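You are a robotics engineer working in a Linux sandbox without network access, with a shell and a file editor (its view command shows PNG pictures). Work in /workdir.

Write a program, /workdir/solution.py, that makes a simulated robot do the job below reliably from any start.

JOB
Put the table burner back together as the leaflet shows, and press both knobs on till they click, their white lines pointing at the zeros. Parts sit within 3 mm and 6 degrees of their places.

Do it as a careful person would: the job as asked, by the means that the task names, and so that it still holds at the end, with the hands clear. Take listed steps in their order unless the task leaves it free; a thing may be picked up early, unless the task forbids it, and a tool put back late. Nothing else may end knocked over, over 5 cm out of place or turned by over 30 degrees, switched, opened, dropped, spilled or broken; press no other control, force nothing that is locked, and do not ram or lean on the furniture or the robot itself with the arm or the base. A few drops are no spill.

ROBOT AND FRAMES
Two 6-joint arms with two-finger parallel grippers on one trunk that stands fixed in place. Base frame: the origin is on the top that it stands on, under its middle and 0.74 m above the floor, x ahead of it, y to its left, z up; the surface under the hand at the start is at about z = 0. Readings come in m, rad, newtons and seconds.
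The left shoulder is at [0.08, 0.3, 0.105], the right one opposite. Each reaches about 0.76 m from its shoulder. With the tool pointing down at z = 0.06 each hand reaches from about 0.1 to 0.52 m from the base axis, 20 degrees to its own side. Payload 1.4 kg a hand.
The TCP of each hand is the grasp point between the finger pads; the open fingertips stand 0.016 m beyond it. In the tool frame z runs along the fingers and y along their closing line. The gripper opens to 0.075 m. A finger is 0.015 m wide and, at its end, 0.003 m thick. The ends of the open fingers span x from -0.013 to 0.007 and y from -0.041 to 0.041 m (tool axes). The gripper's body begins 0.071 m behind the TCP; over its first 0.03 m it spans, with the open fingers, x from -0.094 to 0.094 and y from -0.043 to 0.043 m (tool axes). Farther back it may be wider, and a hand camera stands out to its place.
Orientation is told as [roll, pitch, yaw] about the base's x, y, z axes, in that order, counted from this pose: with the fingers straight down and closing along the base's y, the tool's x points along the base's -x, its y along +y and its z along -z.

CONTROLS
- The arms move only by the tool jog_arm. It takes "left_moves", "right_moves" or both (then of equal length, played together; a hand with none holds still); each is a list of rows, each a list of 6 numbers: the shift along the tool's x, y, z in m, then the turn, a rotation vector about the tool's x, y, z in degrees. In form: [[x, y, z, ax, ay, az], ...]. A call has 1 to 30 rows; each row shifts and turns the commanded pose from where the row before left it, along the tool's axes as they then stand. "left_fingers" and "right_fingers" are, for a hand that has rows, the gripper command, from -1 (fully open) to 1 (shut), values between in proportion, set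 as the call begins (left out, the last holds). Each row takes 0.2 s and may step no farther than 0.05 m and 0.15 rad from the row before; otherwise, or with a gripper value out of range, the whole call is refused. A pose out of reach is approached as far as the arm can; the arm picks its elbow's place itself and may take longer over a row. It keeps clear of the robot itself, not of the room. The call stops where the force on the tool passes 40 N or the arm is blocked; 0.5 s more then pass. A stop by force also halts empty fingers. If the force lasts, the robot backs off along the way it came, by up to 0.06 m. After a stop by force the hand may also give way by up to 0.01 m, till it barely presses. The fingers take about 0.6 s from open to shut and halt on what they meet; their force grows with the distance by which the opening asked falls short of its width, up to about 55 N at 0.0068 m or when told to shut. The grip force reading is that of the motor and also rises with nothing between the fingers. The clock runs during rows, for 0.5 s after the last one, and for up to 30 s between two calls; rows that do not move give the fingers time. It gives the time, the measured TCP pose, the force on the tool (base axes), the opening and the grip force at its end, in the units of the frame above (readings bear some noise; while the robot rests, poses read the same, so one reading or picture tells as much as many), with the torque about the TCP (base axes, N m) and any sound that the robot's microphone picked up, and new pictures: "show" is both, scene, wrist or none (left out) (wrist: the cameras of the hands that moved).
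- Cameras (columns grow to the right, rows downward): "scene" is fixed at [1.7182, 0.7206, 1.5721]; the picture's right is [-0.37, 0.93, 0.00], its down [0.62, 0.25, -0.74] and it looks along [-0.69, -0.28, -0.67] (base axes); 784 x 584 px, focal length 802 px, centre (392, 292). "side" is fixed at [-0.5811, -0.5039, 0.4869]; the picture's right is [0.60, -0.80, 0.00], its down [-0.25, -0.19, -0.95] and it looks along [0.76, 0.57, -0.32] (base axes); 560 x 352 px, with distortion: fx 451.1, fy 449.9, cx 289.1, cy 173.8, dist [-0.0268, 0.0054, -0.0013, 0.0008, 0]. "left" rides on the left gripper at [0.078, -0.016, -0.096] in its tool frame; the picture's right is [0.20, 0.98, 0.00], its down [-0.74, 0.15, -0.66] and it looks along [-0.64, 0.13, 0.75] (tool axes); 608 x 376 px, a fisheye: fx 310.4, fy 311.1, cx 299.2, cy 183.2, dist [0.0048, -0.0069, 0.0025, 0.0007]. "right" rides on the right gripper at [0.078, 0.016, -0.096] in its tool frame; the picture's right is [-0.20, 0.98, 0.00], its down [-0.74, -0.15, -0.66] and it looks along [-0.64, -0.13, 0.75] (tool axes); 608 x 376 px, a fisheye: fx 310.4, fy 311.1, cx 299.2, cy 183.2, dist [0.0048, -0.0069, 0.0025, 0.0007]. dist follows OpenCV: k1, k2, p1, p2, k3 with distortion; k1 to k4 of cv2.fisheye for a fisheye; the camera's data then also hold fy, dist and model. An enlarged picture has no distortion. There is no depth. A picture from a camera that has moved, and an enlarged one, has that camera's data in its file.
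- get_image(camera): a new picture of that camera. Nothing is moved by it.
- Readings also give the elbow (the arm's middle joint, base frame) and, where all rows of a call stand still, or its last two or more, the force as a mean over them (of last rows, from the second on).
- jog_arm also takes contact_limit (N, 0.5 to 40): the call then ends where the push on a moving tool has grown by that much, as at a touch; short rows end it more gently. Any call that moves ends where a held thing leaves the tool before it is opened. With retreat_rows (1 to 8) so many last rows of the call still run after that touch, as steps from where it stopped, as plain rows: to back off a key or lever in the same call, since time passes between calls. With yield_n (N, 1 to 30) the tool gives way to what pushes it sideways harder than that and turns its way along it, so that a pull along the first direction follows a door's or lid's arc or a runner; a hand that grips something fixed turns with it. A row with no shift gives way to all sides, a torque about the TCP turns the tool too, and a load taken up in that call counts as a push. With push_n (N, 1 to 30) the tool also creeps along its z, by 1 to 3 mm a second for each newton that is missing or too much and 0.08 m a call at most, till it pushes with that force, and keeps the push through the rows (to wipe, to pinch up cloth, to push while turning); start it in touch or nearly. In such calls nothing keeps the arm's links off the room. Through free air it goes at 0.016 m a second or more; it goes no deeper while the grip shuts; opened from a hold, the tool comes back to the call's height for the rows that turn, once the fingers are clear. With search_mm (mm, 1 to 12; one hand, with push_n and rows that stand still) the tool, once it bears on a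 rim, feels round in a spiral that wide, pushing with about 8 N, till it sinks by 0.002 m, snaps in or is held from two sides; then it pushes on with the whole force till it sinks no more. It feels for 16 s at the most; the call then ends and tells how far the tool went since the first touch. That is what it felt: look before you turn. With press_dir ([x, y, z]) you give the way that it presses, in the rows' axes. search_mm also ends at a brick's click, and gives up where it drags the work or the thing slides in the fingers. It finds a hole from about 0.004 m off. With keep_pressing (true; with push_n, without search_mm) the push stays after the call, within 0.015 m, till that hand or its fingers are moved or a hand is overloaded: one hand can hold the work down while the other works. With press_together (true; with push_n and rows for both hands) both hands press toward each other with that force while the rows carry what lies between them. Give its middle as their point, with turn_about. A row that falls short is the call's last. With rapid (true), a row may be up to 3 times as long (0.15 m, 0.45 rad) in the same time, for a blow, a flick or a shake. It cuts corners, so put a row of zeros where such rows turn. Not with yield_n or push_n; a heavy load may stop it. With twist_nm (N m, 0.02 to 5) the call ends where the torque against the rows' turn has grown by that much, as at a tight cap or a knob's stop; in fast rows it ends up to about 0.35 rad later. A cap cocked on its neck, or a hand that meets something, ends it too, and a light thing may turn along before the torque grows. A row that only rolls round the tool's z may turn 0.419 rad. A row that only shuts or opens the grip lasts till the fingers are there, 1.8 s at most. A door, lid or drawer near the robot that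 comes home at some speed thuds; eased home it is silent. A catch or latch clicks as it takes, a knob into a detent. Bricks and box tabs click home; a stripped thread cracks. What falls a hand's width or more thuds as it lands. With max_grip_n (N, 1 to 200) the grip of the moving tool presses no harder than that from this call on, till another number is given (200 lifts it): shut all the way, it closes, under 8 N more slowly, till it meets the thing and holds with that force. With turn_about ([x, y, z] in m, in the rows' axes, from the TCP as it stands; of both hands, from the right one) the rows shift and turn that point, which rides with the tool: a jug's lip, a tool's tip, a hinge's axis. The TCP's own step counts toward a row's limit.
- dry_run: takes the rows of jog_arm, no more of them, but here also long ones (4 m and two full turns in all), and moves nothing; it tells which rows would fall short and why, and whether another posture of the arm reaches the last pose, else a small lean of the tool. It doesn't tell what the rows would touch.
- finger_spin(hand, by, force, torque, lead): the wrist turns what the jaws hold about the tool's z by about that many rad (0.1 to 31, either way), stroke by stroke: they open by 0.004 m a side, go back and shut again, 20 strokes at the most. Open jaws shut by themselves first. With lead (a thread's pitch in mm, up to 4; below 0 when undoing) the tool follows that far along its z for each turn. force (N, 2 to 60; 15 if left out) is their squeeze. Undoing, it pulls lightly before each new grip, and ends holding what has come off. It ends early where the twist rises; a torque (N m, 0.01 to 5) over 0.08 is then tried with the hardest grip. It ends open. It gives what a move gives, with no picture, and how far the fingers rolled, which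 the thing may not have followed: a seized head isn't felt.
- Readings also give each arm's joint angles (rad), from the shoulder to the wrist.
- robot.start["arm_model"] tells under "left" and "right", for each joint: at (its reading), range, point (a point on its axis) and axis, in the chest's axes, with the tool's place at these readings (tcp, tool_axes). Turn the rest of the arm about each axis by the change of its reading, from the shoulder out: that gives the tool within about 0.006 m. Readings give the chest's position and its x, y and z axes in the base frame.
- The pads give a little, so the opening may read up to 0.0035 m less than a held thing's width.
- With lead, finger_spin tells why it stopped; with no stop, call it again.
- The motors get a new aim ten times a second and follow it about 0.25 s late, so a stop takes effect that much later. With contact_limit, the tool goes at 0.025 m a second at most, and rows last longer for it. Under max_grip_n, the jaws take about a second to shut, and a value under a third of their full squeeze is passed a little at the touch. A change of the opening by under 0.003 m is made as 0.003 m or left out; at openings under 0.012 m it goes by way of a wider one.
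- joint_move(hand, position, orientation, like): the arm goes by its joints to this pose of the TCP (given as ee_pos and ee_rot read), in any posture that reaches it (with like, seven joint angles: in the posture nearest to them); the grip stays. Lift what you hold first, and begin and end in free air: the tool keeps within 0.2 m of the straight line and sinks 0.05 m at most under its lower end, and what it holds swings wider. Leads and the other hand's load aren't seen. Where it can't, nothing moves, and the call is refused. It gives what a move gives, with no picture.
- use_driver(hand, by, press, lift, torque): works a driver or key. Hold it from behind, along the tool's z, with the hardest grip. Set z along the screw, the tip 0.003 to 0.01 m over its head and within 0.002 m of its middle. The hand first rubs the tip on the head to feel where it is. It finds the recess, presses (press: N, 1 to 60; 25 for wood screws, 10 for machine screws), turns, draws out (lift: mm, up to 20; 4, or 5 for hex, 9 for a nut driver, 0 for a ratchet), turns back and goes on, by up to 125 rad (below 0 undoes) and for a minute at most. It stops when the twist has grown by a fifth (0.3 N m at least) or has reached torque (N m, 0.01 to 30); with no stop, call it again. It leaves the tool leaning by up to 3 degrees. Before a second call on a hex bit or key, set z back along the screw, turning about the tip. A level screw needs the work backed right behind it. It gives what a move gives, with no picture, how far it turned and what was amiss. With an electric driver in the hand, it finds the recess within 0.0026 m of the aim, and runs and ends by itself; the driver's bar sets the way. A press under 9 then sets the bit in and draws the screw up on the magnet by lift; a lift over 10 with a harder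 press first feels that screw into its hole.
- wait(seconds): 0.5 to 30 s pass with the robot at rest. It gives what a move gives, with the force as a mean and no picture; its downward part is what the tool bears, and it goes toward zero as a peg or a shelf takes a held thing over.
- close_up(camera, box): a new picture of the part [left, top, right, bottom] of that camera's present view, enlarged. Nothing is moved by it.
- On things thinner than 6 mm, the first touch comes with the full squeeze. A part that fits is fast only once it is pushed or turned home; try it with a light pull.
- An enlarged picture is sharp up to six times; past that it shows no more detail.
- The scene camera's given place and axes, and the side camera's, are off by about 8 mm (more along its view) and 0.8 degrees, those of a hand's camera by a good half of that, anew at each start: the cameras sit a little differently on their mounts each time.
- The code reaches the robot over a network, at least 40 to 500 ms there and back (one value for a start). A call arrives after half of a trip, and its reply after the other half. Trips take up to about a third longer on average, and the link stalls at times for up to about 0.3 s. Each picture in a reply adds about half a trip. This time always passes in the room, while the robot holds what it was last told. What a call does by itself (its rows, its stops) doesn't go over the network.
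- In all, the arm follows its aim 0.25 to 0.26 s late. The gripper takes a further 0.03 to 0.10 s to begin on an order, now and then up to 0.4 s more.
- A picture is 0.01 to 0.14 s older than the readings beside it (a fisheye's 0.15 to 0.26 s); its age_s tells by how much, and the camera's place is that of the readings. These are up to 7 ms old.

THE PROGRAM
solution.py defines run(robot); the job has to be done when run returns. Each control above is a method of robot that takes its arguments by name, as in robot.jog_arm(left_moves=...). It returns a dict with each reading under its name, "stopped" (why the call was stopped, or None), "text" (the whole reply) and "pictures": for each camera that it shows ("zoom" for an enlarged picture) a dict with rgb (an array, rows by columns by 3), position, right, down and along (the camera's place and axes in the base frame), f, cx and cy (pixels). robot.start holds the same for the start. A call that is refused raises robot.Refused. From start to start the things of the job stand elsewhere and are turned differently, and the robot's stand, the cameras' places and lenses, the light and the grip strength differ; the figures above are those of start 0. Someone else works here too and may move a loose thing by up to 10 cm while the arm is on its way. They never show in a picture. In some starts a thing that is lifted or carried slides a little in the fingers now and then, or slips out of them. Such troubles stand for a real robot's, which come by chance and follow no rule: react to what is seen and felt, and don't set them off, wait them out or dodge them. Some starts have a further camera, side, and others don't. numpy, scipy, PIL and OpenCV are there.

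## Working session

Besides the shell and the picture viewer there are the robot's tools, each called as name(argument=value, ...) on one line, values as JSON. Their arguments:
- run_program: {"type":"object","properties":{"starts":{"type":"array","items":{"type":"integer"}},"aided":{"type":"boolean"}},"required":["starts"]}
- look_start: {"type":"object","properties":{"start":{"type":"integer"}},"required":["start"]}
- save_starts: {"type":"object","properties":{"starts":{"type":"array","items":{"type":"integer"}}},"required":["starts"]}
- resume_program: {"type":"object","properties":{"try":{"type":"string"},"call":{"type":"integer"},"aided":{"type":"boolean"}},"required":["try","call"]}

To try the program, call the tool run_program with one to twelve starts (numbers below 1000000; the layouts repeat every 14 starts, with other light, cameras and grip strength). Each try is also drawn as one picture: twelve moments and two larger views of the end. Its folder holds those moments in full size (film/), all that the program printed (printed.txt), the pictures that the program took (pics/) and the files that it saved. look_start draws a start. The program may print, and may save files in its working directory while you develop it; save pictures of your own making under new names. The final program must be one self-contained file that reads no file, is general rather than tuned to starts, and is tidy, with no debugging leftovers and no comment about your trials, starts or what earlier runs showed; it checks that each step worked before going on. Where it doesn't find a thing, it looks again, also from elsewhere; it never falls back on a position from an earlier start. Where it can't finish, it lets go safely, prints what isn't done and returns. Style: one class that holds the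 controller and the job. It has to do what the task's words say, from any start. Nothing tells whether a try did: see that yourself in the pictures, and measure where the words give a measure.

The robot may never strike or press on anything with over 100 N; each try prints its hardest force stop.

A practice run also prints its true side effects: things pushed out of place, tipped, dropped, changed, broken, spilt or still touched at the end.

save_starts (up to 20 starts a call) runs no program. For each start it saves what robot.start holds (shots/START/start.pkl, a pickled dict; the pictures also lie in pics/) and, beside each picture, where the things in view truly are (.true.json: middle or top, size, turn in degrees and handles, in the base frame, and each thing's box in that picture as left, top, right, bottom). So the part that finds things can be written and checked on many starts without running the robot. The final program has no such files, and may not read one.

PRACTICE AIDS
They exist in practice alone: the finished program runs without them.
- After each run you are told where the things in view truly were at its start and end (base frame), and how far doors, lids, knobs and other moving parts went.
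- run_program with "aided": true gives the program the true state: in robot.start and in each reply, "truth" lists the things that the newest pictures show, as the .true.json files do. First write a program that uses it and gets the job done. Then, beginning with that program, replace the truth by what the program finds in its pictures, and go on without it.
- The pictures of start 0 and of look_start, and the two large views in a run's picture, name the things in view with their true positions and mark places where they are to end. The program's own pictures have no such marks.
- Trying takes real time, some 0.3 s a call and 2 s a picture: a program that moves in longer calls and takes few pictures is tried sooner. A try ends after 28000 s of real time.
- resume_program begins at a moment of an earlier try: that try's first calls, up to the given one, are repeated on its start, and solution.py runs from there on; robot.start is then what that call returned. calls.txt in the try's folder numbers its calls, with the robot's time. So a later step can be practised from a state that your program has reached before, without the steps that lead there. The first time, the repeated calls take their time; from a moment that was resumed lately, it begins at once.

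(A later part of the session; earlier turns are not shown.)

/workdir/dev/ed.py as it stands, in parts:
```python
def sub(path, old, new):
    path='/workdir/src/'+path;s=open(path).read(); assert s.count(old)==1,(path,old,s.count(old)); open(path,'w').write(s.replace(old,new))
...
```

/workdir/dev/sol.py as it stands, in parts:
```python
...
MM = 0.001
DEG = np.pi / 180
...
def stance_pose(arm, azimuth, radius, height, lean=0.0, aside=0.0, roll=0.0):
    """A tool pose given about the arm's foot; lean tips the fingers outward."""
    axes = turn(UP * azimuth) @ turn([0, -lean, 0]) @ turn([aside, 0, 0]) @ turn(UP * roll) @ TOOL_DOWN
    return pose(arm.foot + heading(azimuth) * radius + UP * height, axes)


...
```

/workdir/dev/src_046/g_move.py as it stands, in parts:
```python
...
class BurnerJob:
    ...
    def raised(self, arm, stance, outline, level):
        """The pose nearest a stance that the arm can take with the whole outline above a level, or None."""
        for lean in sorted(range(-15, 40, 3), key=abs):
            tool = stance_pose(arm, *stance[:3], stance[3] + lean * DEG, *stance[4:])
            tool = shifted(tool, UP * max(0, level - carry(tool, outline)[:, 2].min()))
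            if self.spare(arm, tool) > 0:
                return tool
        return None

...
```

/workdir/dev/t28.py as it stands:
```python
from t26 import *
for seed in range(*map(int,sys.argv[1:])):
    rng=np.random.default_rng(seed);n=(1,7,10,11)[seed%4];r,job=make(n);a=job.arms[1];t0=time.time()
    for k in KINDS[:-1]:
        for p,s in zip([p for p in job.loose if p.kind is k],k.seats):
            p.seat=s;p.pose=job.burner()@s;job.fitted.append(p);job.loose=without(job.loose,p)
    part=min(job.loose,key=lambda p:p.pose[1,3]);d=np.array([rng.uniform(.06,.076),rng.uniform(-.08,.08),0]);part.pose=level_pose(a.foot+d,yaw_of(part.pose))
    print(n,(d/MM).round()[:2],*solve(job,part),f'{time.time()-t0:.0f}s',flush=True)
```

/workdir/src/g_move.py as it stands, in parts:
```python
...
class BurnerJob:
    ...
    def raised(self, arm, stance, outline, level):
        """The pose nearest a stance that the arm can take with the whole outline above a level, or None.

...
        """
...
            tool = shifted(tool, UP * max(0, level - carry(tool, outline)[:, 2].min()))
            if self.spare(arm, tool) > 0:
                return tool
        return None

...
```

```bash
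cd /workdir/dev; export OMP_NUM_THREADS=1 OPENBLAS_NUM_THREADS=1; cat > e1.py <<'E'
from ed import *
sub('g_move.py','''        """The pose nearest a stance that the arm can take with the whole outline above a level, or None."""
        for lean in sorted(range(-15, 40, 3), key=abs):
            tool = stance_pose(arm, *stance[:3], stance[3] + lean * DEG, *stance[4:])
''','''        """The pose nearest a stance that the arm can take with the whole outline above a level, or None.

        Close to the arm's foot the hand gives way outward, elsewhere it leans.
        """
        give = np.array((0, 2 * MM, 0, 0, 0, 0) if stance[1] < 0.13 else (0, 0, 0, DEG, 0, 0))
        for amount in sorted(range(-15, 40, 3), key=abs):
            tool = stance_pose(arm, *(stance + amount * give))
''')
E
PYTHONPATH=. python e1.py && ../build.sh; (timeout 550 python t28.py 0 24 > a.txt & timeout 550 python t6.py 1 7 9 10 11 13 0 > b.txt; wait); cat a.txt b.txt; grep -v "jog\|^[0-9]*    burner\|  off " tr/046_3.txt | sed -n '/^439/,/^600/p' | cut -c1-200 | head -60
```

```text
1 [ 70. -37.] knL0:1 knR46:29 < doesn't reach> knR46:33 < doesn't reach> knR46:41 < doesn't reach> knR46:53 < doesn't reach> FAIL long 8s
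7 [68. 72.] knL0:3 knR46:48>(143,-216,t0) knR11:5 OK 8s
10 [ 64. -32.] knL0:1 knR46:42 < doesn't reach> knR46:46 < doesn't reach> knR46:54 < doesn't reach> knR46:66 < doesn't reach> FAIL long 5s
11 [ 61. -42.] knL0:1 FAIL noplan 3s
1 [75.  2.] knL0:1 knR46:27 < doesn't reach> knR37:28 <s no clear way> knR46:33 < doesn't reach> knR37:36 <s no clear way> FAIL long 36s
7 [73. 49.] knL0:3 knR30:17>(95,71,t0) knR0:1 OK 7s
10 [ 69. -25.] knL0:1 knR46:33 < doesn't reach> knR46:37 < doesn't reach> knR46:45 < doesn't reach> knR46:57 < doesn't reach> FAIL long 4s
11 [70. 64.] knL0:1 knR30:13 <s no clear way> FAIL loaded 6s
1 [65. 78.] knL0:1 knR30:11 <s no clear way> FAIL loaded 4s
7 [ 74. -34.] knL0:3 knR36:22 <s no clear way> knR36:26 <s no clear way> knR46:33 < doesn't reach> knR36:41 <s no clear way> FAIL long 9s
10 [ 75. -47.] knL0:1 knR37:22 <s no clear way> knR37:26 <s no clear way> knR46:31 < doesn't reach> knR37:35 <s no clear way> FAIL long 33s
11 [62. -0.] knL0:1 FAIL noplan 3s
1 [64. 71.] knL0:1 knR30:14 <s no clear way> FAIL loaded 5s
7 [74. 57.] knL0:3 knR30:16>(95,71,t0) knR0:1 OK 7s
10 [ 73. -22.] knL0:1 knR37:28 <s no clear way> knR46:32 < doesn't reach> knR37:33 <s no clear way> knR46:37 < doesn't reach> FAIL long 50s
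11 [71. 51.] knL0:1 knR22:17>(107,-132,t0) knL12:4 OK 8s
1 [ 69. -11.] knL0:1 knR46:30 < doesn't reach> knR46:34 < doesn't reach> knR46:42 < doesn't reach> knR46:54 < doesn't reach> FAIL long 8s
7 [ 74. -54.] knL0:3 knR36:21 <s no clear way> knR36:25 <s no clear way> knR36:33 <s no clear way> knR37:38 <s no clear way> FAIL long 32s
10 [66. 35.] knL0:1 knR36:20 <s no clear way> knR36:24 <s no clear way> knR46:31 < doesn't reach> knR37:36>(119,-36,t0) FAIL long 34s
11 [67. 68.] knL0:1 knR30:11 <s no clear way> FAIL loaded 6s
1 [64. -6.] knL0:1 FAIL noplan 2s
7 [72. 17.] knL0:3 knR30:25>(95,71,t0) knR0:1 OK 7s
10 [ 66. -48.] knL0:1 knR46:32 < doesn't reach> knR46:36 < doesn't reach> knR46:44 < doesn't reach> knR46:56 < doesn't reach> FAIL long 5s
11 [71. 23.] knL0:1 knR30:30>(107,-131,t0) knL12:4 OK 8s
1 drriL9:0.7 drriR9:0.8 laboL0:1.3 smboR0:1.1 lacrR11:2.2 smcrL0:0.9 lacaL0:1.4 smcaR0:1.0 pasuR6:1.1 pasuL6:1.3 knL0:0.9 knR14:13.6w>(108,-120,0) knL17:3.7 rows 1244 25s
7 drriR9:0.7 drriL9:0.7 laboL12:1.8 smboR0:1.0 lacrR0:1.3 smcrL11:2.1 lacaL11:1.8 smcaR0:0.9 pasuR6:1.0 pasuL0:2.1 knR11:2.7 knL0:2.8w rows 1098 21s
9 drriL9:0.8 drriR9:0.8 laboL0:3.0>(143,95,0) laboR0:1.0 smboR0:1.1 lacrR0:0.9 smcrL0:1.2 lacaR22:3.9 smcaR0:0.9 pasuR6:1.3 pasuL6:1.3 knR0:1.7 knL0:3.9>(204,59,0) knR6:1.7 rows 1267 28s
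10 drriL9:0.7 drriR9:0.7 laboL0:1.0 smboR0:1.6 lacrR0:3.0>(143,-48,0) lacrL0:1.1 smcrL0:1.2 lacaL0:0.9 smcaR12:1.5 pasuL6:1.2 pasuR6:1.5 knL0:0.9 knR0:3.6 rows 1185 25s
11 drriL9:0.7 drriR9:0.8 laboL0:1.2 smboR0:1.1 lacrR11:1.9 smcrL0:0.9 lacaL0:1.1 smcaR0:0.9 pasuR6:1.0 pasuL0:1.0 knL0:0.9 knR22:8.1>(107,-132,0) knL0:1.7 rows 1256 26s
13 drriR9:0.7 drriL9:0.8 laboL0:1.3 smboR0:1.0 lacrR12:1.5 smcrL0:0.8 lacaL12:1.6 smcaR0:1.0 pasuR0:1.0 pasuL6:1.4 knR17:2.9 knL6:3.1w rows 1097 21s
0 drriL9:0.7 drriR9:0.8 laboL0:0.9 smboR12:1.7 lacrL26:4.4 smcrL0:1.0 lacaL0:0.9 smcaR12:1.8 pasuL6:1.0 pasuR0:1.3 knR6:1.1 knL0:1.2 rows 1017 20s
439 PRINT test drop large burner cap [359. 305. 129.] 0.78
440 PRINT Setback: the large burner cap slipped out of the left hand. 0.78
443   sits large flame crown True 0.78 [0.6 0.7 -0.2 -0.0 -0.1 -0.0]
446   sits small flame crown True 0.79 [-0.7 1.4 -0.9 0.2 -0.0 0.0]
449   strayed [389 277   4] t173 0.66 42 | [390 277   1] t170 0.64 41 |
452   strayed [389 278   8] t176 0.64 28 | [389 280   1] t166 0.64 24 |
452 PRINT test fetch 173 inf 0.52
452 PRINT Setback: the large burner cap can't be taken to its place. 0.52
455   strayed [390 277   0] t171 0.65 43 | [390 277   0] t168 0.65 42 |
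458   strayed [389 278   8] t176 0.67 37 | [389 279   3] t166 0.68 37 |
458 PRINT Setback: the large burner cap can't be taken to its place. 0.6
461   strayed [511 280  45] t135 0.57 28 | [381 277  36] t162 0.51 26 |
464   strayed [388 268  39] t157 0.53 23 | [388 268  40] t177 0.51 20 |
464 PLAN large burner cap left cost 9.2 w58 turning [ -5 319  46  15   8  96] part [380.7 277.2 36.5] 162
467 PRINT Setback: the large burner cap isn't where it was seen before. 0.39
471   strayed [385 277  16] t175 0.56 33 | [389 277   0] t2 0.66 29 |
474   strayed [387 267  40] t158 0.57 26 | [387 267  38] t158 0.56 26 |
474 PLAN large burner cap left cost 9.3 w58 turning [ -4 327  26  -5   0  95] part [384.9 277.2 15.9] 175
477   aim 0.71 [2.4 -0.1 -7.5] z 14.4 tilt 178
479   aim 0.82 [0.5 1.1 -0.3] z 14.1 tilt 179
482   picked opening 0.0571
510 PLAN large burner cap right cost 3.7 w58 relay [ 14 208  23   0   0 -45] [ 60 306  20   0   0 -75] part [264.5 -250.5 8.5] 0
514   aim 0.67 [0.1 -0.2 -0.3] z 2.1 tilt 0
516   aim 0.73 [-0.0 0.3 0.9] z 3.0 tilt 0
519   picked opening 0.0568
528 PLAN large burner cap left cost 2.0 w58  [-66 369  20   5  11  66] [-26 417  96   9   8  42] part [215.7 -36.6 5.6] 0
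534   aim 0.77 [0.4 0.1 -0.6] z -0.3 tilt 0
537   aim 0.79 [0.0 0.1 1.1] z 0.8 tilt 0
540   picked opening 0.0564
555   sits large burner cap True 0.71 [0.4 0.0 -0.6 0.0 0.0 -0.0]
555 PLAN small burner cap right cost 11.1 w42 relay [ 32 282  41   0   0  58] [ 40 313  38   0   0  50] part [300.2 -149.3 21.4] 0
561 PRINT Setback: the small burner body isn't where it was seen before. 0.13
561 PLAN small burner cap right cost 2.4 w46  [ 24 271  24  -6   9 -54] [  62  470   96    6    9 -121] part [307.1 -188.0 9.1] 0
565   aim 0.71 [0.1 -0.1 -0.4] z 2.7 tilt 0
567   aim 0.73 [0.5 0.5 0.5] z 3.2 tilt 0
570   picked opening 0.0449
584   sits small burner cap True 0.72 [-0.8 0.4 -0.9 0.1 -0.6 -0.0]
584 PLAN pan support left cost 1.4 w8  [ 19 402  47   6  -1 -14] [-32 378  87   3  -5 -56] part [416.9 490.9 31.3] 0
590   aim 0.79 [0.0 0.0 -0.0] z 3.4 tilt 0
593   aim 0.71 [-0.1 0.6 -0.0] z 3.4 tilt 0
596   picked opening 0.0078
612   sits pan support True 0.71 [0.5 0.9 -0.7 -0.0 0.1 -0.0]
612 PLAN pan support right cost 2.3 w8  [  1 318  44   0 -11  88] [ 60 408  88   6  -9 122] part [438.1 -314.4 27.9] 0
618   aim 0.76 [-0.0 -0.0 0.0] z 3.4 tilt 0
620   aim 0.74 [-0.2 -0.0 1.0] z 4.5 tilt 0
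623   picked opening 0.0078
640   sits pan support True 0.73 [-0.8 -0.8 -0.6 0.2 0.1 -0.1]
640 PLAN knob left cost 0.9 w12  [ 24 180  31   0   0  18] [-19 233  79   0   0 -69] part [226.9 374.9 17.2] 0
647   aim 0.69 [0.2 0.3 -0.6] z 2.5 tilt 0
649   aim 0.68 [-0.1 -0.8 1.4] z 3.8 tilt 0
652   picked opening 0.0112
666   sits knob True 0.66 [-0.5 -0.2 0.5 -0.6 1.4 1.4]
666 PLAN knob left cost 5.4 w12  [-70 532  31  19  18  42] [-10 382  79   6 -25 -77] part [246.9 -202.8 17.3] 0
670   aim 0.71 [0.4 -0.2 -0.4] z 4.0 tilt 0
673   aim 0.68 [-0.4 0.6 1.1] z 5.0 tilt 0
676   picked opening 0.0112
691   sits knob True 0.71 [-0.1 0.5 -0.1 0.5 0.2 0.6]
695   sits pan support True 0.74 [0.4 1.1 -1.1 -0.0 0.1 0.2]
698   sits pan support True 0.74 [-0.9 -0.6 -0.9 -0.1 0.0 -0.1]
700 PRINT The burner is put together. 0.74
```

```bash
cd /workdir; ls; ls dev; diff -r src dev/src_046; wc -l solution.py src/*
```

```text
build.sh
dev
pics
runs
shots
solution.py
src
start0
a.txt
a1.py
a2.py
a3.py
a4.py
a5.py
a6.py
a7.py
all.pkl
b.txt
base.py
burner_fits.pkl
c1.txt
c16.py
c17.log
c17.py
c2.txt
cache
cal.py
cov.pkl
d1.py
d2.py
d3.py
d4.py
d5.py
d6.py
d7.py
db.py
dr.py
e1.py
ed.py
fake.py
fits6.pkl
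forces.py
g1.py
job_008_start1.pkl
job_008_start4.pkl
job_008_start9.pkl
kin.py
lay.py
m1.py
m2.py
m3.py
m4.py
m5.py
m6.py
m7.py
m8.py
meas.py
mk1.log
mk2.log
mkcache.py
mm.py
mont.py
mv.py
o.png
o1.txt
o2.txt
o3.txt
o7.png
odd.py
pics.py
rep.py
s1.py
sol.py
sol_old.py
src_010
src_011
src_013
src_014
src_015
src_017
src_018
src_019
src_026
src_030
src_046
t1.py
t10.py
t11.py
t12.py
t13.py
t13.txt
t14.py
t15.py
t16.py
t17.py
t18.py
t19.py
t2.py
t20.py
t21.py
t22.py
t23.py
t24.py
t25.py
t26.py
t26_base.txt
t27.py
t28.py
t3.py
t4.py
t5.py
t6.log
t6.py
t7.py
t8.py
t9.py
t9.txt
tl.py
tr
tr.py
trs.sh
tru.py
u1.py
u2.py
u3.py
u4.py
u5.py
u6.py
u7.py
u8.py
u9.py
w_drop.py
w_dry.py
w_flip.py
w_free.py
w_log.py
w_peek.py
w_res.py
w_run.py
w_slip.py
w_survey.py
z1.py
z2.py
diff -r src/c_shapes.py dev/src_046/c_shapes.py
199,201c199
<                  *[grips(width, 10, (0, 0, 18), yaw, cost=4, leans=(-36, -41, -46), firm=False)
<                    for width, yaw in ((34, 0), (12, 90), (34, 180), (12, 270))],
<                  *[grips(36, 2, (0, 0, 6), yaw, cost=5, leans=(0, -14, -22, -30, -37), firm=False)
---
>                  *[grips(36, 2, (0, 0, 6), yaw, cost=5, leans=(0, -14, -22, -30), firm=False)
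diff -r src/g_move.py dev/src_046/g_move.py
112,118c112,114
<         """The pose nearest a stance that the arm can take with the whole outline above a level, or None.
< 
<         Close to the arm's foot the hand gives way outward, elsewhere it leans.
<         """
<         give = np.array((0, 2 * MM, 0, 0, 0, 0) if stance[1] < 0.13 else (0, 0, 0, DEG, 0, 0))
<         for amount in sorted(range(-15, 40, 3), key=abs):
<             tool = stance_pose(arm, *(stance + amount * give))
---
>         """The pose nearest a stance that the arm can take with the whole outline above a level, or None."""
>         for lean in sorted(range(-15, 40, 3), key=abs):
>             tool = stance_pose(arm, *stance[:3], stance[3] + lean * DEG, *stance[4:])
  1797 solution.py
   104 src/a_geometry.py
    61 src/b_vision.py
   258 src/c_shapes.py
    91 src/d_fit.py
   269 src/e_find.py
   127 src/f_arm.py
   190 src/g_move.py
   272 src/h_sense.py
   181 src/i_plan.py
   244 src/j_work.py
  3594 total
```

```bash
cd /workdir; cat dev/t28.py; cat build.sh
```

```text
from t26 import *
for seed in range(*map(int,sys.argv[1:])):
    rng=np.random.default_rng(seed);n=(1,7,10,11)[seed%4];r,job=make(n);a=job.arms[1];t0=time.time()
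    for k in KINDS[:-1]:
        for p,s in zip([p for p in job.loose if p.kind is k],k.seats):
            p.seat=s;p.pose=job.burner()@s;job.fitted.append(p);job.loose=without(job.loose,p)
    part=min(job.loose,key=lambda p:p.pose[1,3]);d=np.array([rng.uniform(.06,.076),rng.uniform(-.08,.08),0]);part.pose=level_pose(a.foot+d,yaw_of(part.pose))
    print(n,(d/MM).round()[:2],*solve(job,part),f'{time.time()-t0:.0f}s',flush=True)
#!/bin/bash
cd /workdir && cat src/[a-y]*.py > dev/sol.py && cp dev/sol.py solution.py
for f in "$@"; do cat "$f" >> solution.py; done
```

```bash
cd /workdir; cat src/a_geometry.py src/b_vision.py src/c_shapes.py
```

```text
"""Puts the table burner back together: drip rings, bodies, crowns, caps, pan supports, then the knobs.

Every thing is found by fitting its shape to the edges in the pictures of the cameras on the hands. Each
part is measured where it lies, again in the hand over its seat, and once more after it is let go.
"""
from contextlib import suppress
from itertools import combinations, islice, permutations, product
from types import SimpleNamespace as Record

import cv2
import numpy as np
from scipy.ndimage import zoom
from scipy.optimize import least_squares
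from scipy.spatial import KDTree
from scipy.spatial.transform import Rotation

MM = 0.001
DEG = np.pi / 180
UP = np.array([0.0, 0.0, 1.0])
TOOL_DOWN = np.diag([-1.0, 1.0, -1.0])


# ---------------------------------------------------------------- poses

def turn(vector):
    """Rotation matrix of a rotation vector."""
    return cv2.Rodrigues(np.asarray(vector, float))[0]


def turn_vector(matrix):
    return Rotation.from_matrix(matrix[:3, :3]).as_rotvec()


def pose(position=(0, 0, 0), axes=None):
    result = np.eye(4)
    result[:3, 3] = position
    if axes is not None:
        result[:3, :3] = axes
    return result


def level_pose(position, yaw=0.0):
    return pose(position, turn(UP * yaw))


def inverse(frame):
    return pose(-frame[:3, :3].T @ frame[:3, 3], frame[:3, :3].T)


def carry(frame, points):
    """Points given in a frame, in that frame's parent."""
    return np.asarray(points, float) @ frame[:3, :3].T + frame[:3, 3]


def shifted(frame, shift):
    return pose(frame[:3, 3] + shift, frame[:3, :3])


def twist_pose(twist):
    return pose(twist[:3], turn(twist[3:]))


def pose_twist(frame):
    return np.r_[frame[:3, 3], turn_vector(frame)]


def yaw_of(frame):
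    return np.arctan2(frame[1, 0] - frame[0, 1], frame[0, 0] + frame[1, 1])


def tilt_of(frame):
    return np.arccos(np.clip(frame[2, 2], -1, 1))


def levelled(frame, limit):
    """A pose without its tilt, if that is under the limit."""
    return level_pose(frame[:3, 3], yaw_of(frame)) if tilt_of(frame) < limit else frame


def wrap(angle, period=2 * np.pi):
    return (angle + period / 2) % period - period / 2


def heading(angle):
    return np.array([np.cos(angle), np.sin(angle), 0.0])


def slants(tilts, step):
    """Rotations that tip the z axis by these tilts in all directions, about a step apart (degrees)."""
    return [turn(heading(way) * tilt * DEG) for tilt in tilts
            for way in np.linspace(0, 2 * np.pi, 1 + int(360 / step * np.sin(tilt * DEG)), endpoint=False)]


def distance(frame, other):
    return np.linalg.norm(frame[:3, 3] - other[:3, 3])


def spread_of(shift, angle):
    """Standard errors of a twist, from mm and degrees: one number for all three axes or one for each."""
    return np.r_[np.ones(3) * shift * MM, np.ones(3) * angle * DEG]


def without(items, *gone):
    return [item for item in items if not any(item is other for other in gone)]


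# ---------------------------------------------------------------- pictures

def make_view(picture):
    """A picture with its lens, its camera's pose as read, and log tones for edge finding."""
    axes = np.column_stack([picture["right"], picture["down"], picture["along"]])
    rgb = np.asarray(picture["rgb"])
    return Record(
        rgb=rgb,
        tone=np.log(cv2.GaussianBlur(rgb.astype(np.float32), (0, 0), 0.7) + 20),
        read=pose(picture["position"], Rotation.from_matrix(axes).as_matrix()),
        focal=np.array([picture["f"], picture.get("fy", picture["f"])]),
        centre=np.array([picture["cx"], picture["cy"]]) - 0.5,
        fisheye=np.asarray(picture["dist"]) if picture.get("model") == "fisheye" else None)


def project(view, points):
    """Pixels of points given in the camera's frame."""
    flat, depth = points[..., :2], points[..., 2:]
    if view.fisheye is None:
        return view.centre + view.focal * flat / np.maximum(depth, 1e-4)
    radius = np.linalg.norm(flat, axis=-1, keepdims=True) + 1e-12
    angle = np.minimum(np.arctan2(radius, depth), 1.6)
    bent = angle * np.polyval(np.r_[view.fisheye[::-1], 1], angle ** 2)
    return view.centre + view.focal * flat * bent / radius


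def inside(view, pixels, margin=3):
    size = np.array(view.rgb.shape[1::-1])
    return np.all((pixels > margin) & (pixels < size - 1 - margin), axis=-1)


def sample(image, pixels):
    """Interpolated values of an image at an array of pixels."""
    flat = pixels.reshape(-1, 2).astype(np.float32)
    padded = np.pad(flat, ((0, -len(flat) % 256 if len(flat) else 256), (0, 0))).reshape(-1, 256, 2)
    values = cv2.remap(image, padded, None, cv2.INTER_LINEAR, borderMode=cv2.BORDER_REPLICATE)
    return values.reshape(-1, *image.shape[2:])[:len(flat)].reshape(pixels.shape[:-1] + image.shape[2:])


def edge_normals(view, points, tangents):
    """Pixels of edge points, and the unit normals of the edges in the picture."""
    pixels = project(view, points)
    along = project(view, points + 1e-4 * tangents) - pixels
    along /= np.linalg.norm(along, axis=-1, keepdims=True) + 1e-12
    return pixels, np.stack([-along[..., 1], along[..., 0]], axis=-1)


def edge_peaks(view, pixels, normals, reach):
    """Offsets (pixels) and strengths (0 to 1) of the picture's edges along each normal."""
    steps = np.arange(-reach - 3, reach + 4)
    line = pixels[:, None] + steps[:, None] * normals[:, None]
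    aside = 1.5 * normals[:, None, ::-1] * [1, -1]
    profile = sum(sample(view.tone, line + k * aside) for k in (-1, 0, 1)) / 3
    slope = np.linalg.norm(profile[:, 2:] - profile[:, :-2], axis=-1)
    before, here, after = slope[:, 1:-3], slope[:, 2:-2], slope[:, 3:-1]
    crisp = np.maximum(here - 0.7 * np.minimum(slope[:, :-4], slope[:, 4:]) - 0.015, 0)
    strength = crisp / (crisp + 0.06) * ((here >= before) & (here > after))
    fraction = 0.5 * (after - before) / np.maximum(2 * here - before - after, 1e-6)
    return steps[3:-3] + np.clip(fraction, -0.5, 0.5), strength


# ---------------------------------------------------------------- shapes
# Given in mm about the middle of each thing's underside. An edge is a row of point, tangent and,
# for the outline of an upright cylinder, its signed radius. Solids hide edges and block paths.

def circle(radius, z, x=0, y=0):
    angle = np.linspace(0, 2 * np.pi, int(14 + 1.5 * radius), endpoint=False)
    cos, sin, zero = np.cos(angle), np.sin(angle), 0 * angle
    return Record(edges=np.c_[x + radius * cos, y + radius * sin, z + zero, -sin, cos, zero, zero])


def line(start, end, step=3.0, limb=0):
    span = np.subtract(end, start)
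    length = np.linalg.norm(span)
    count = max(2, int(length / step))
    points = start + span * (np.arange(count)[:, None] + 0.5) / count
    return Record(edges=np.c_[points, np.tile(np.r_[span / length, limb], (count, 1))])


def join(*pieces):
    widths = {"edges": 7, "tubes": 6, "boxes": 6}
    return Record(**{key: np.vstack([getattr(piece, key, np.zeros((0, width))) for piece in pieces])
                     for key, width in widths.items()})


def cylinder(radius, low, high, x=0, y=0, bore=-9):
    limbs = [line((x, y, low), (x, y, high), limb=sign * radius) for sign in (-1, 1)]
    return join(circle(radius, low, x, y), circle(radius, high, x, y), *limbs,
                Record(tubes=[[x, y, bore, radius, low, high]]))


def box(low, high, step=4.0):
    corners = np.array([low, high], float)
    sides = []
    for pick in np.ndindex(2, 2, 2):
        for axis in np.flatnonzero(np.array(pick) == 0):
            start = corners[pick, (0, 1, 2)]
            sides.append(line(start, np.where(np.arange(3) == axis, high, start), step))
    return join(*sides, Record(boxes=[np.r_[corners.min(0), corners.max(0)]]))


def shape(*pieces):
    whole = join(*pieces)
    return Record(points=whole.edges[:, :3] * MM, tangents=whole.edges[:, 3:6],
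                  limbs=whole.edges[:, 6] * MM, tubes=whole.tubes * MM, boxes=whole.boxes * MM,
                  extent=np.abs(whole.edges[:, :3]).max(0) * MM)


SIGNS = (-1, 1)
SOCKETS = {"large": (-78, 28), "small": (78, 28)}
SPINDLES = {"large": (-78, -80), "small": (78, -80)}
LEG_HOLES = [(x + 60 * a, y + 60 * b) for x, y in SOCKETS.values() for a in SIGNS for b in SIGNS]
BURNER_TOP = 50 * MM
TRAY_FLOOR = 4 * MM
TRAY_HALF = np.array([132.5, 162.5]) * MM


def burner_shape():
    pieces = [Record(boxes=[[-160, -105, 0, 160, 105, 50]])]
    pieces += [line((-160, 104.8 * s, 50), (160, 104.8 * s, 50), 5) for s in SIGNS]
    pieces += [line((159.8 * s, -105, 50), (159.8 * s, 105, 50), 5) for s in SIGNS]
    pieces += [circle(4.8, 50, *hole) for hole in LEG_HOLES]
    for size, bore in (("large", 16), ("small", 12.5)):
        socket, spindle = SOCKETS[size], SPINDLES[size]
        pieces += [cylinder(30, 50, 54.7, *socket, bore=bore), circle(bore, 54.7, *socket),
                   cylinder(9, 50, 53, *spindle), cylinder(3, 53, 64, *spindle)]
    return shape(*pieces)


def tray_shape():
    x, y = TRAY_HALF / MM
    return shape(*[box((-x, (y - 6) * s, 0), (x, y * s, 14)) for s in SIGNS],
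                 *[box(((x - 6) * s, -y, 0), (x * s, y, 14)) for s in SIGNS])


def ring_shape():
    walls = [[0, 0, 50.3, 53.3, 9, 12.2], [0, 0, 49.3, 51.8, 2.2, 9], [0, 0, 31.1, 50.3, 0, 2.2]]
    return shape(circle(53.3, 12.2), circle(50.3, 12.2), circle(48.3, 2.2), circle(31.1, 2.2), Record(tubes=walls))


def body_shape(radius, stem):
    return shape(cylinder(radius, 22, 36, bore=radius - 5), cylinder(stem, 2, 22), circle(stem - 2.1, 0),
                 circle(radius - 4, 36), circle(radius - 5, 35), Record(tubes=[[0, 0, -9, radius, 22, 30]]))


def crown_shape(radius):
    return shape(cylinder(radius, 5, 16, bore=radius - 9), circle(radius - 8, 16), circle(radius - 9, 15),
                 circle(radius - 7.6, 0.5), circle(radius - 9, -0.6), Record(tubes=[[0, 0, -9, radius - 7.6, 0.5, 10]]))


def cap_shape(radius):
    return shape(cylinder(radius, 6.2, 12.2), circle(radius - 9.6, 1), Record(tubes=[[0, 0, -9, radius - 9.6, 1, 7]]))


def support_shape():
    pieces = [cylinder(3.8, 3.5, 35.7, 60 * a, 60 * b) for a in SIGNS for b in SIGNS]
    pieces += [Record(tubes=[[60 * a, 60 * b, -9, 2.5, 0, 4]]) for a in SIGNS for b in SIGNS]
    for s in SIGNS:
        pieces += [box((-63.8, 60 * s - 3.8, 35.7), (63.8, 60 * s + 3.8, 44.1), 5),
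                   box((60 * s - 3.8, -63.8, 35.7), (60 * s + 3.8, 63.8, 44.1), 5),
                   box((35.3 * s, -3.7, 45.5), (63.8 * s, 3.7, 54.2)),
                   box((-3.7, 35.3 * s, 45.5), (3.7, 63.8 * s, 54.2))]
    return shape(*pieces)


def knob_shape():
    stripe = [line((1.5 * s, 2.9, 24.6), (1.5 * s, 17.4, 24.6), 1.2) for s in SIGNS]
    stripe += [line((-1.5, y, 24.6), (1.5, y, 24.6), 1.2) for y in (2.9, 17.4)]
    return shape(cylinder(17.9, 0.1, 8.1), box((-5.9, -16.7, 8.1), (5.9, 16.7, 23.2), 2), *stripe)


# A finger's cross-sections in the tool frame, mm: z, near x, far x, inner y, outer y.
FINGER = np.array([[16, 3.2, -4.7, 0.2, 2.5], [14.5, 5.2, -7.1, 0.2, 2.8], [4, 5.1, -17.9, 0.3, 4.9],
                   [-6, 5.1, -25, 0.4, 6.2], [-22, 5, -39.5, 1.4, 11.8],
                   [-40, 4.9, -55.6, 2.5, 19.6], [-54, 4.8, -87.6, 3.4, 25.4]]) * MM


def finger_corners(opening):
    """Corners of both fingers in the tool frame: finger, section, corner, coordinate."""
    z, near, far, inner, outer = FINGER.T
    outline = ((near, inner), (near, outer), ((near + far) / 2, outer),
               (far, np.minimum(outer, inner + 3 * MM)), (far, inner))
    return np.array([np.stack([np.c_[x, sign * (opening / 2 + y), z] for x, y in outline], axis=1)
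                     for sign in SIGNS])


def make_grip(tool, width, tip, cost, firm):
    return Record(pose=tool, hold=inverse(tool), width=width * MM, opening=min(width + 15, 75) * MM, tip=tip * MM,
                  cost=cost, firm=firm)


def grips(width, tip, contact, yaw=0, cant=0, cost=0, leans=(0, 6, 12, 17, 22, 26, 34, -11, -22, -30), firm=True):
    """Ways to grip a part, with the tool leaning more or less about its closing line (mm and degrees).

    The pads meet the part around the contact point and the fingertips reach down to the height tip.
    Only firm grips are used to fit a part.
    """
    result = []
    for lean in leans:
        axes = turn([cant * DEG, 0, 0]) @ turn([0, -lean * DEG, 0]) @ TOOL_DOWN
        height = tip * MM - (finger_corners(0).reshape(-1, 3) @ axes[2]).min()
        middle = np.subtract(contact, (3, 0, 0)) * MM
        tool = level_pose((0, 0, 0), yaw * DEG) @ pose(middle + axes[:, 2] * (height - middle[2]) / axes[2, 2], axes)
        result.append(make_grip(tool, width, tip, cost + (lean / 14) ** 2, firm))
    return result


def rim_grips(width, height, leans, yaws=(0,), cost=0):
    """Ways to take a part that lies on its side or upside down, across its rim at this height (mm and degrees)."""
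    return [make_grip(level_pose(UP * height * MM, yaw * DEG) @ pose(axes=turn([0, -lean * DEG, 0]) @ TOOL_DOWN)
                      @ pose((1 * MM, 0, -13 * MM)), width, height - width / 2, cost, False)
            for yaw in yaws for lean in leans]


def part_kind(name, model, tint, face, top, seat, depth, places, turns, *grip_sets, rim=None):
    """One kind of part (lengths in mm).

    face: points on it that have its tint; top: height of its clearest outline; seat: height of its
    underside once it is in place; depth: how far it sinks in; turns: its order of symmetry; rim: for
    a part small enough to overturn, the height of the middle of its widest rim. Its low grips reach
    that rim from the part's underside, its high grips from all other sides.
    """
    feet = [(x + r * np.cos(a), y + r * np.sin(a), low) for x, y, _, r, low, _ in model.tubes
            for a in np.arange(12) * np.pi / 6]
    radius = np.linalg.norm(model.points[:, :2], axis=1).max()
    low_grips, high_grips = (rim_grips(2 * radius / MM, rim, leans, range(0, 360 // turns, 15)) if rim else []
                             for leans in (range(105, 256, 15), range(-90, 91, 15)))
    return Record(name=name, shape=model, tint=tint, face=shape(face).points, top=top * MM, depth=depth * MM,
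                  grips=sum(grip_sets, []), hull=np.vstack([model.points[::3], feet]),
                  rim=rim and rim * MM, low_grips=low_grips, high_grips=high_grips,
                  radius=radius, height=model.extent[2], seats=[pose(np.r_[place, seat] * MM) for place in places],
                  round=turns == ROUND, period=2 * np.pi / turns,
                  turns=[level_pose((0, 0, 0), 2 * np.pi * k / turns) for k in range(turns)])


ROUND = 24
BURNER = burner_shape()
TRAY = tray_shape()
RING = part_kind("drip ring", ring_shape(), "grey", circle(36, 2.2), 12.2, 50, 6.5, SOCKETS.values(), ROUND,
                 *[grips(2.5, 3.5, (0, 51 * s, 9), cant=-8.5 * s) for s in SIGNS])
BODIES = [part_kind(f"{size} burner body", body_shape(radius, stem), "grey", circle(radius - 2, 36), 36, 34, 22,
                    [SOCKETS[size]], ROUND, grips(2 * radius, 22, (0, 0, 30)),
                    rim_grips(2 * radius, 29, (-48, -40, 42, 48), cost=8), rim=29)
          for size, radius, stem in (("large", 27, 15.7), ("small", 21, 12.2))]
CROWNS = [part_kind(f"{size} flame crown", crown_shape(radius), "yellow", circle(radius - 4, 16), 16, 65, 5,
                    [SOCKETS[size]], ROUND, grips(2 * radius, 4, (0, 0, 11)), rim=10.5)
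          for size, radius in (("large", 29), ("small", 23))]
CAPS = [part_kind(f"{size} burner cap", cap_shape(radius), "grey", circle(radius - 8, 13), 12.2, 75, 6,
                  [SOCKETS[size]], ROUND, grips(2 * radius, 4.5, (0, 0, 9)), rim=9.2)
        for size, radius in (("large", 29), ("small", 23))]
SUPPORT = part_kind("pan support", support_shape(), "grey",
                    join(*[line((-60, 60 * s, 44), (60, 60 * s, 44), 10) for s in SIGNS]), 44.1, 44, 6,
                    SOCKETS.values(), 4, *[grips(8, 27, (21, 60 * s, 40)) for s in SIGNS],
                    *[grips(29, 43, (0, 49.5 * s, 49), cost=1.5) for s in SIGNS])
KNOB = part_kind("knob", knob_shape(), "red", circle(11, 8), 8.1, 53, 12, SPINDLES.values(), 1,
                 *[grips(12, 10, (0, 0, 18), yaw) for yaw in (90, 270)],
                 *[grips(34, 10, (0, 0, 18), yaw, cost=0.8) for yaw in (0, 180)],
                 *[grips(width, 10, (0, 0, 18), yaw, cost=4, leans=(-36, -41, -46), firm=False)
                   for width, yaw in ((34, 0), (12, 90), (34, 180), (12, 270))],
                 *[grips(36, 2, (0, 0, 6), yaw, cost=5, leans=(0, -14, -22, -30, -37), firm=False)
                   for yaw in range(0, 360, 18)], rim=4.1)
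# In the leaflet's order.
KINDS = [RING, *BODIES, *CROWNS, *CAPS, SUPPORT, KNOB]


def turned_like(kind, frame, other):
    """Of the poses that a part's symmetry makes the same as this one, the one turned most like the other."""
    yaw = yaw_of(inverse(frame) @ other)
    return frame @ level_pose((0, 0, 0), yaw if kind.round else yaw - wrap(yaw, kind.period))


def blocked(solid, points, eye, skin=0.3 * MM):
    """Which lines of sight from the points to the eye, all in its frame, pass through a shape."""
    way = eye - points
    way = np.where(np.abs(way) < 1e-9, 1e-9, way)
    hit = np.zeros(len(points), bool)
    for corners in solid.boxes:
        ends = np.array([corners[:3] + skin - points, corners[3:] - skin - points]) / way
        hit |= np.maximum(ends.min(0).max(1), 0) < np.minimum(ends.max(0).min(1), 1)
    for x, y, bore, radius, low, high in solid.tubes:
        ends = np.clip((np.array([[low + skin], [high - skin]]) - points[:, 2]) / way[:, 2], 0, 1)
        start, flat = points[:, :2] - (x, y), way[:, :2]
        nearest = np.clip(-(start * flat).sum(1) / (flat ** 2).sum(1), ends.min(0), ends.max(0))
        reach = np.linalg.norm(start + np.vstack([ends, nearest])[..., None] * flat, axis=-1)
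        hit |= (ends[0] != ends[1]) & (reach[2] < radius - skin) & (reach.max(0) > bore + skin)
    return hit


def clearance(solid, frame, points):
    """Distance of points from a shape at a pose and from all that lies under it; far points get 0.1 m."""
    local, gaps = carry(inverse(frame), points), np.full(len(points), 0.1)
    near = np.all(np.abs(local) < solid.extent + 40 * MM, axis=1)
    if near.any():
        local = local[near]
        beyond = np.maximum((solid.boxes[:, None, :3] - local) * [1, 1, 0], local - solid.boxes[:, None, 3:])
        x, y, bore, radius, _, high = solid.tubes.T[..., None]
        reach = np.hypot(local[:, 0] - x, local[:, 1] - y)
        across = np.maximum(np.maximum(reach - radius, bore - reach), 0)
        gaps[near] = np.vstack([np.linalg.norm(np.maximum(beyond, 0), axis=-1),
                                np.hypot(across, np.maximum(local[:, 2] - high, 0))]).min(0)
    return gaps


def finger_outlines(view, tool, opening):
    """Convex patches, in pixels, that the fingers cover; tool is given in the camera's frame."""
    pixels = project(view, carry(tool, finger_corners(opening))).astype(np.float32)
    return [cv2.convexHull(finger[k:k + 2].reshape(-1, 2))[:, 0]
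            for finger in pixels for k in range(len(FINGER) - 1)]


def hand_mask(view, tool, opening, margin=7):
    mask = np.zeros(view.rgb.shape[:2], np.uint8)
    palm = np.array([(x, y, z) for x in (-90, -40, 12) for y in range(-66, 67, 22) for z in (-53, -130)])
    patches = [cv2.convexHull(project(view, carry(tool, palm * MM)).astype(np.float32))[:, 0]]
    for patch in patches + finger_outlines(view, tool, opening):
        cv2.fillConvexPoly(mask, np.round(np.clip(patch, -9000, 9000)).astype(np.int32), 255)
    return cv2.dilate(mask, np.ones((2 * margin + 1, 2 * margin + 1), np.uint8))
```

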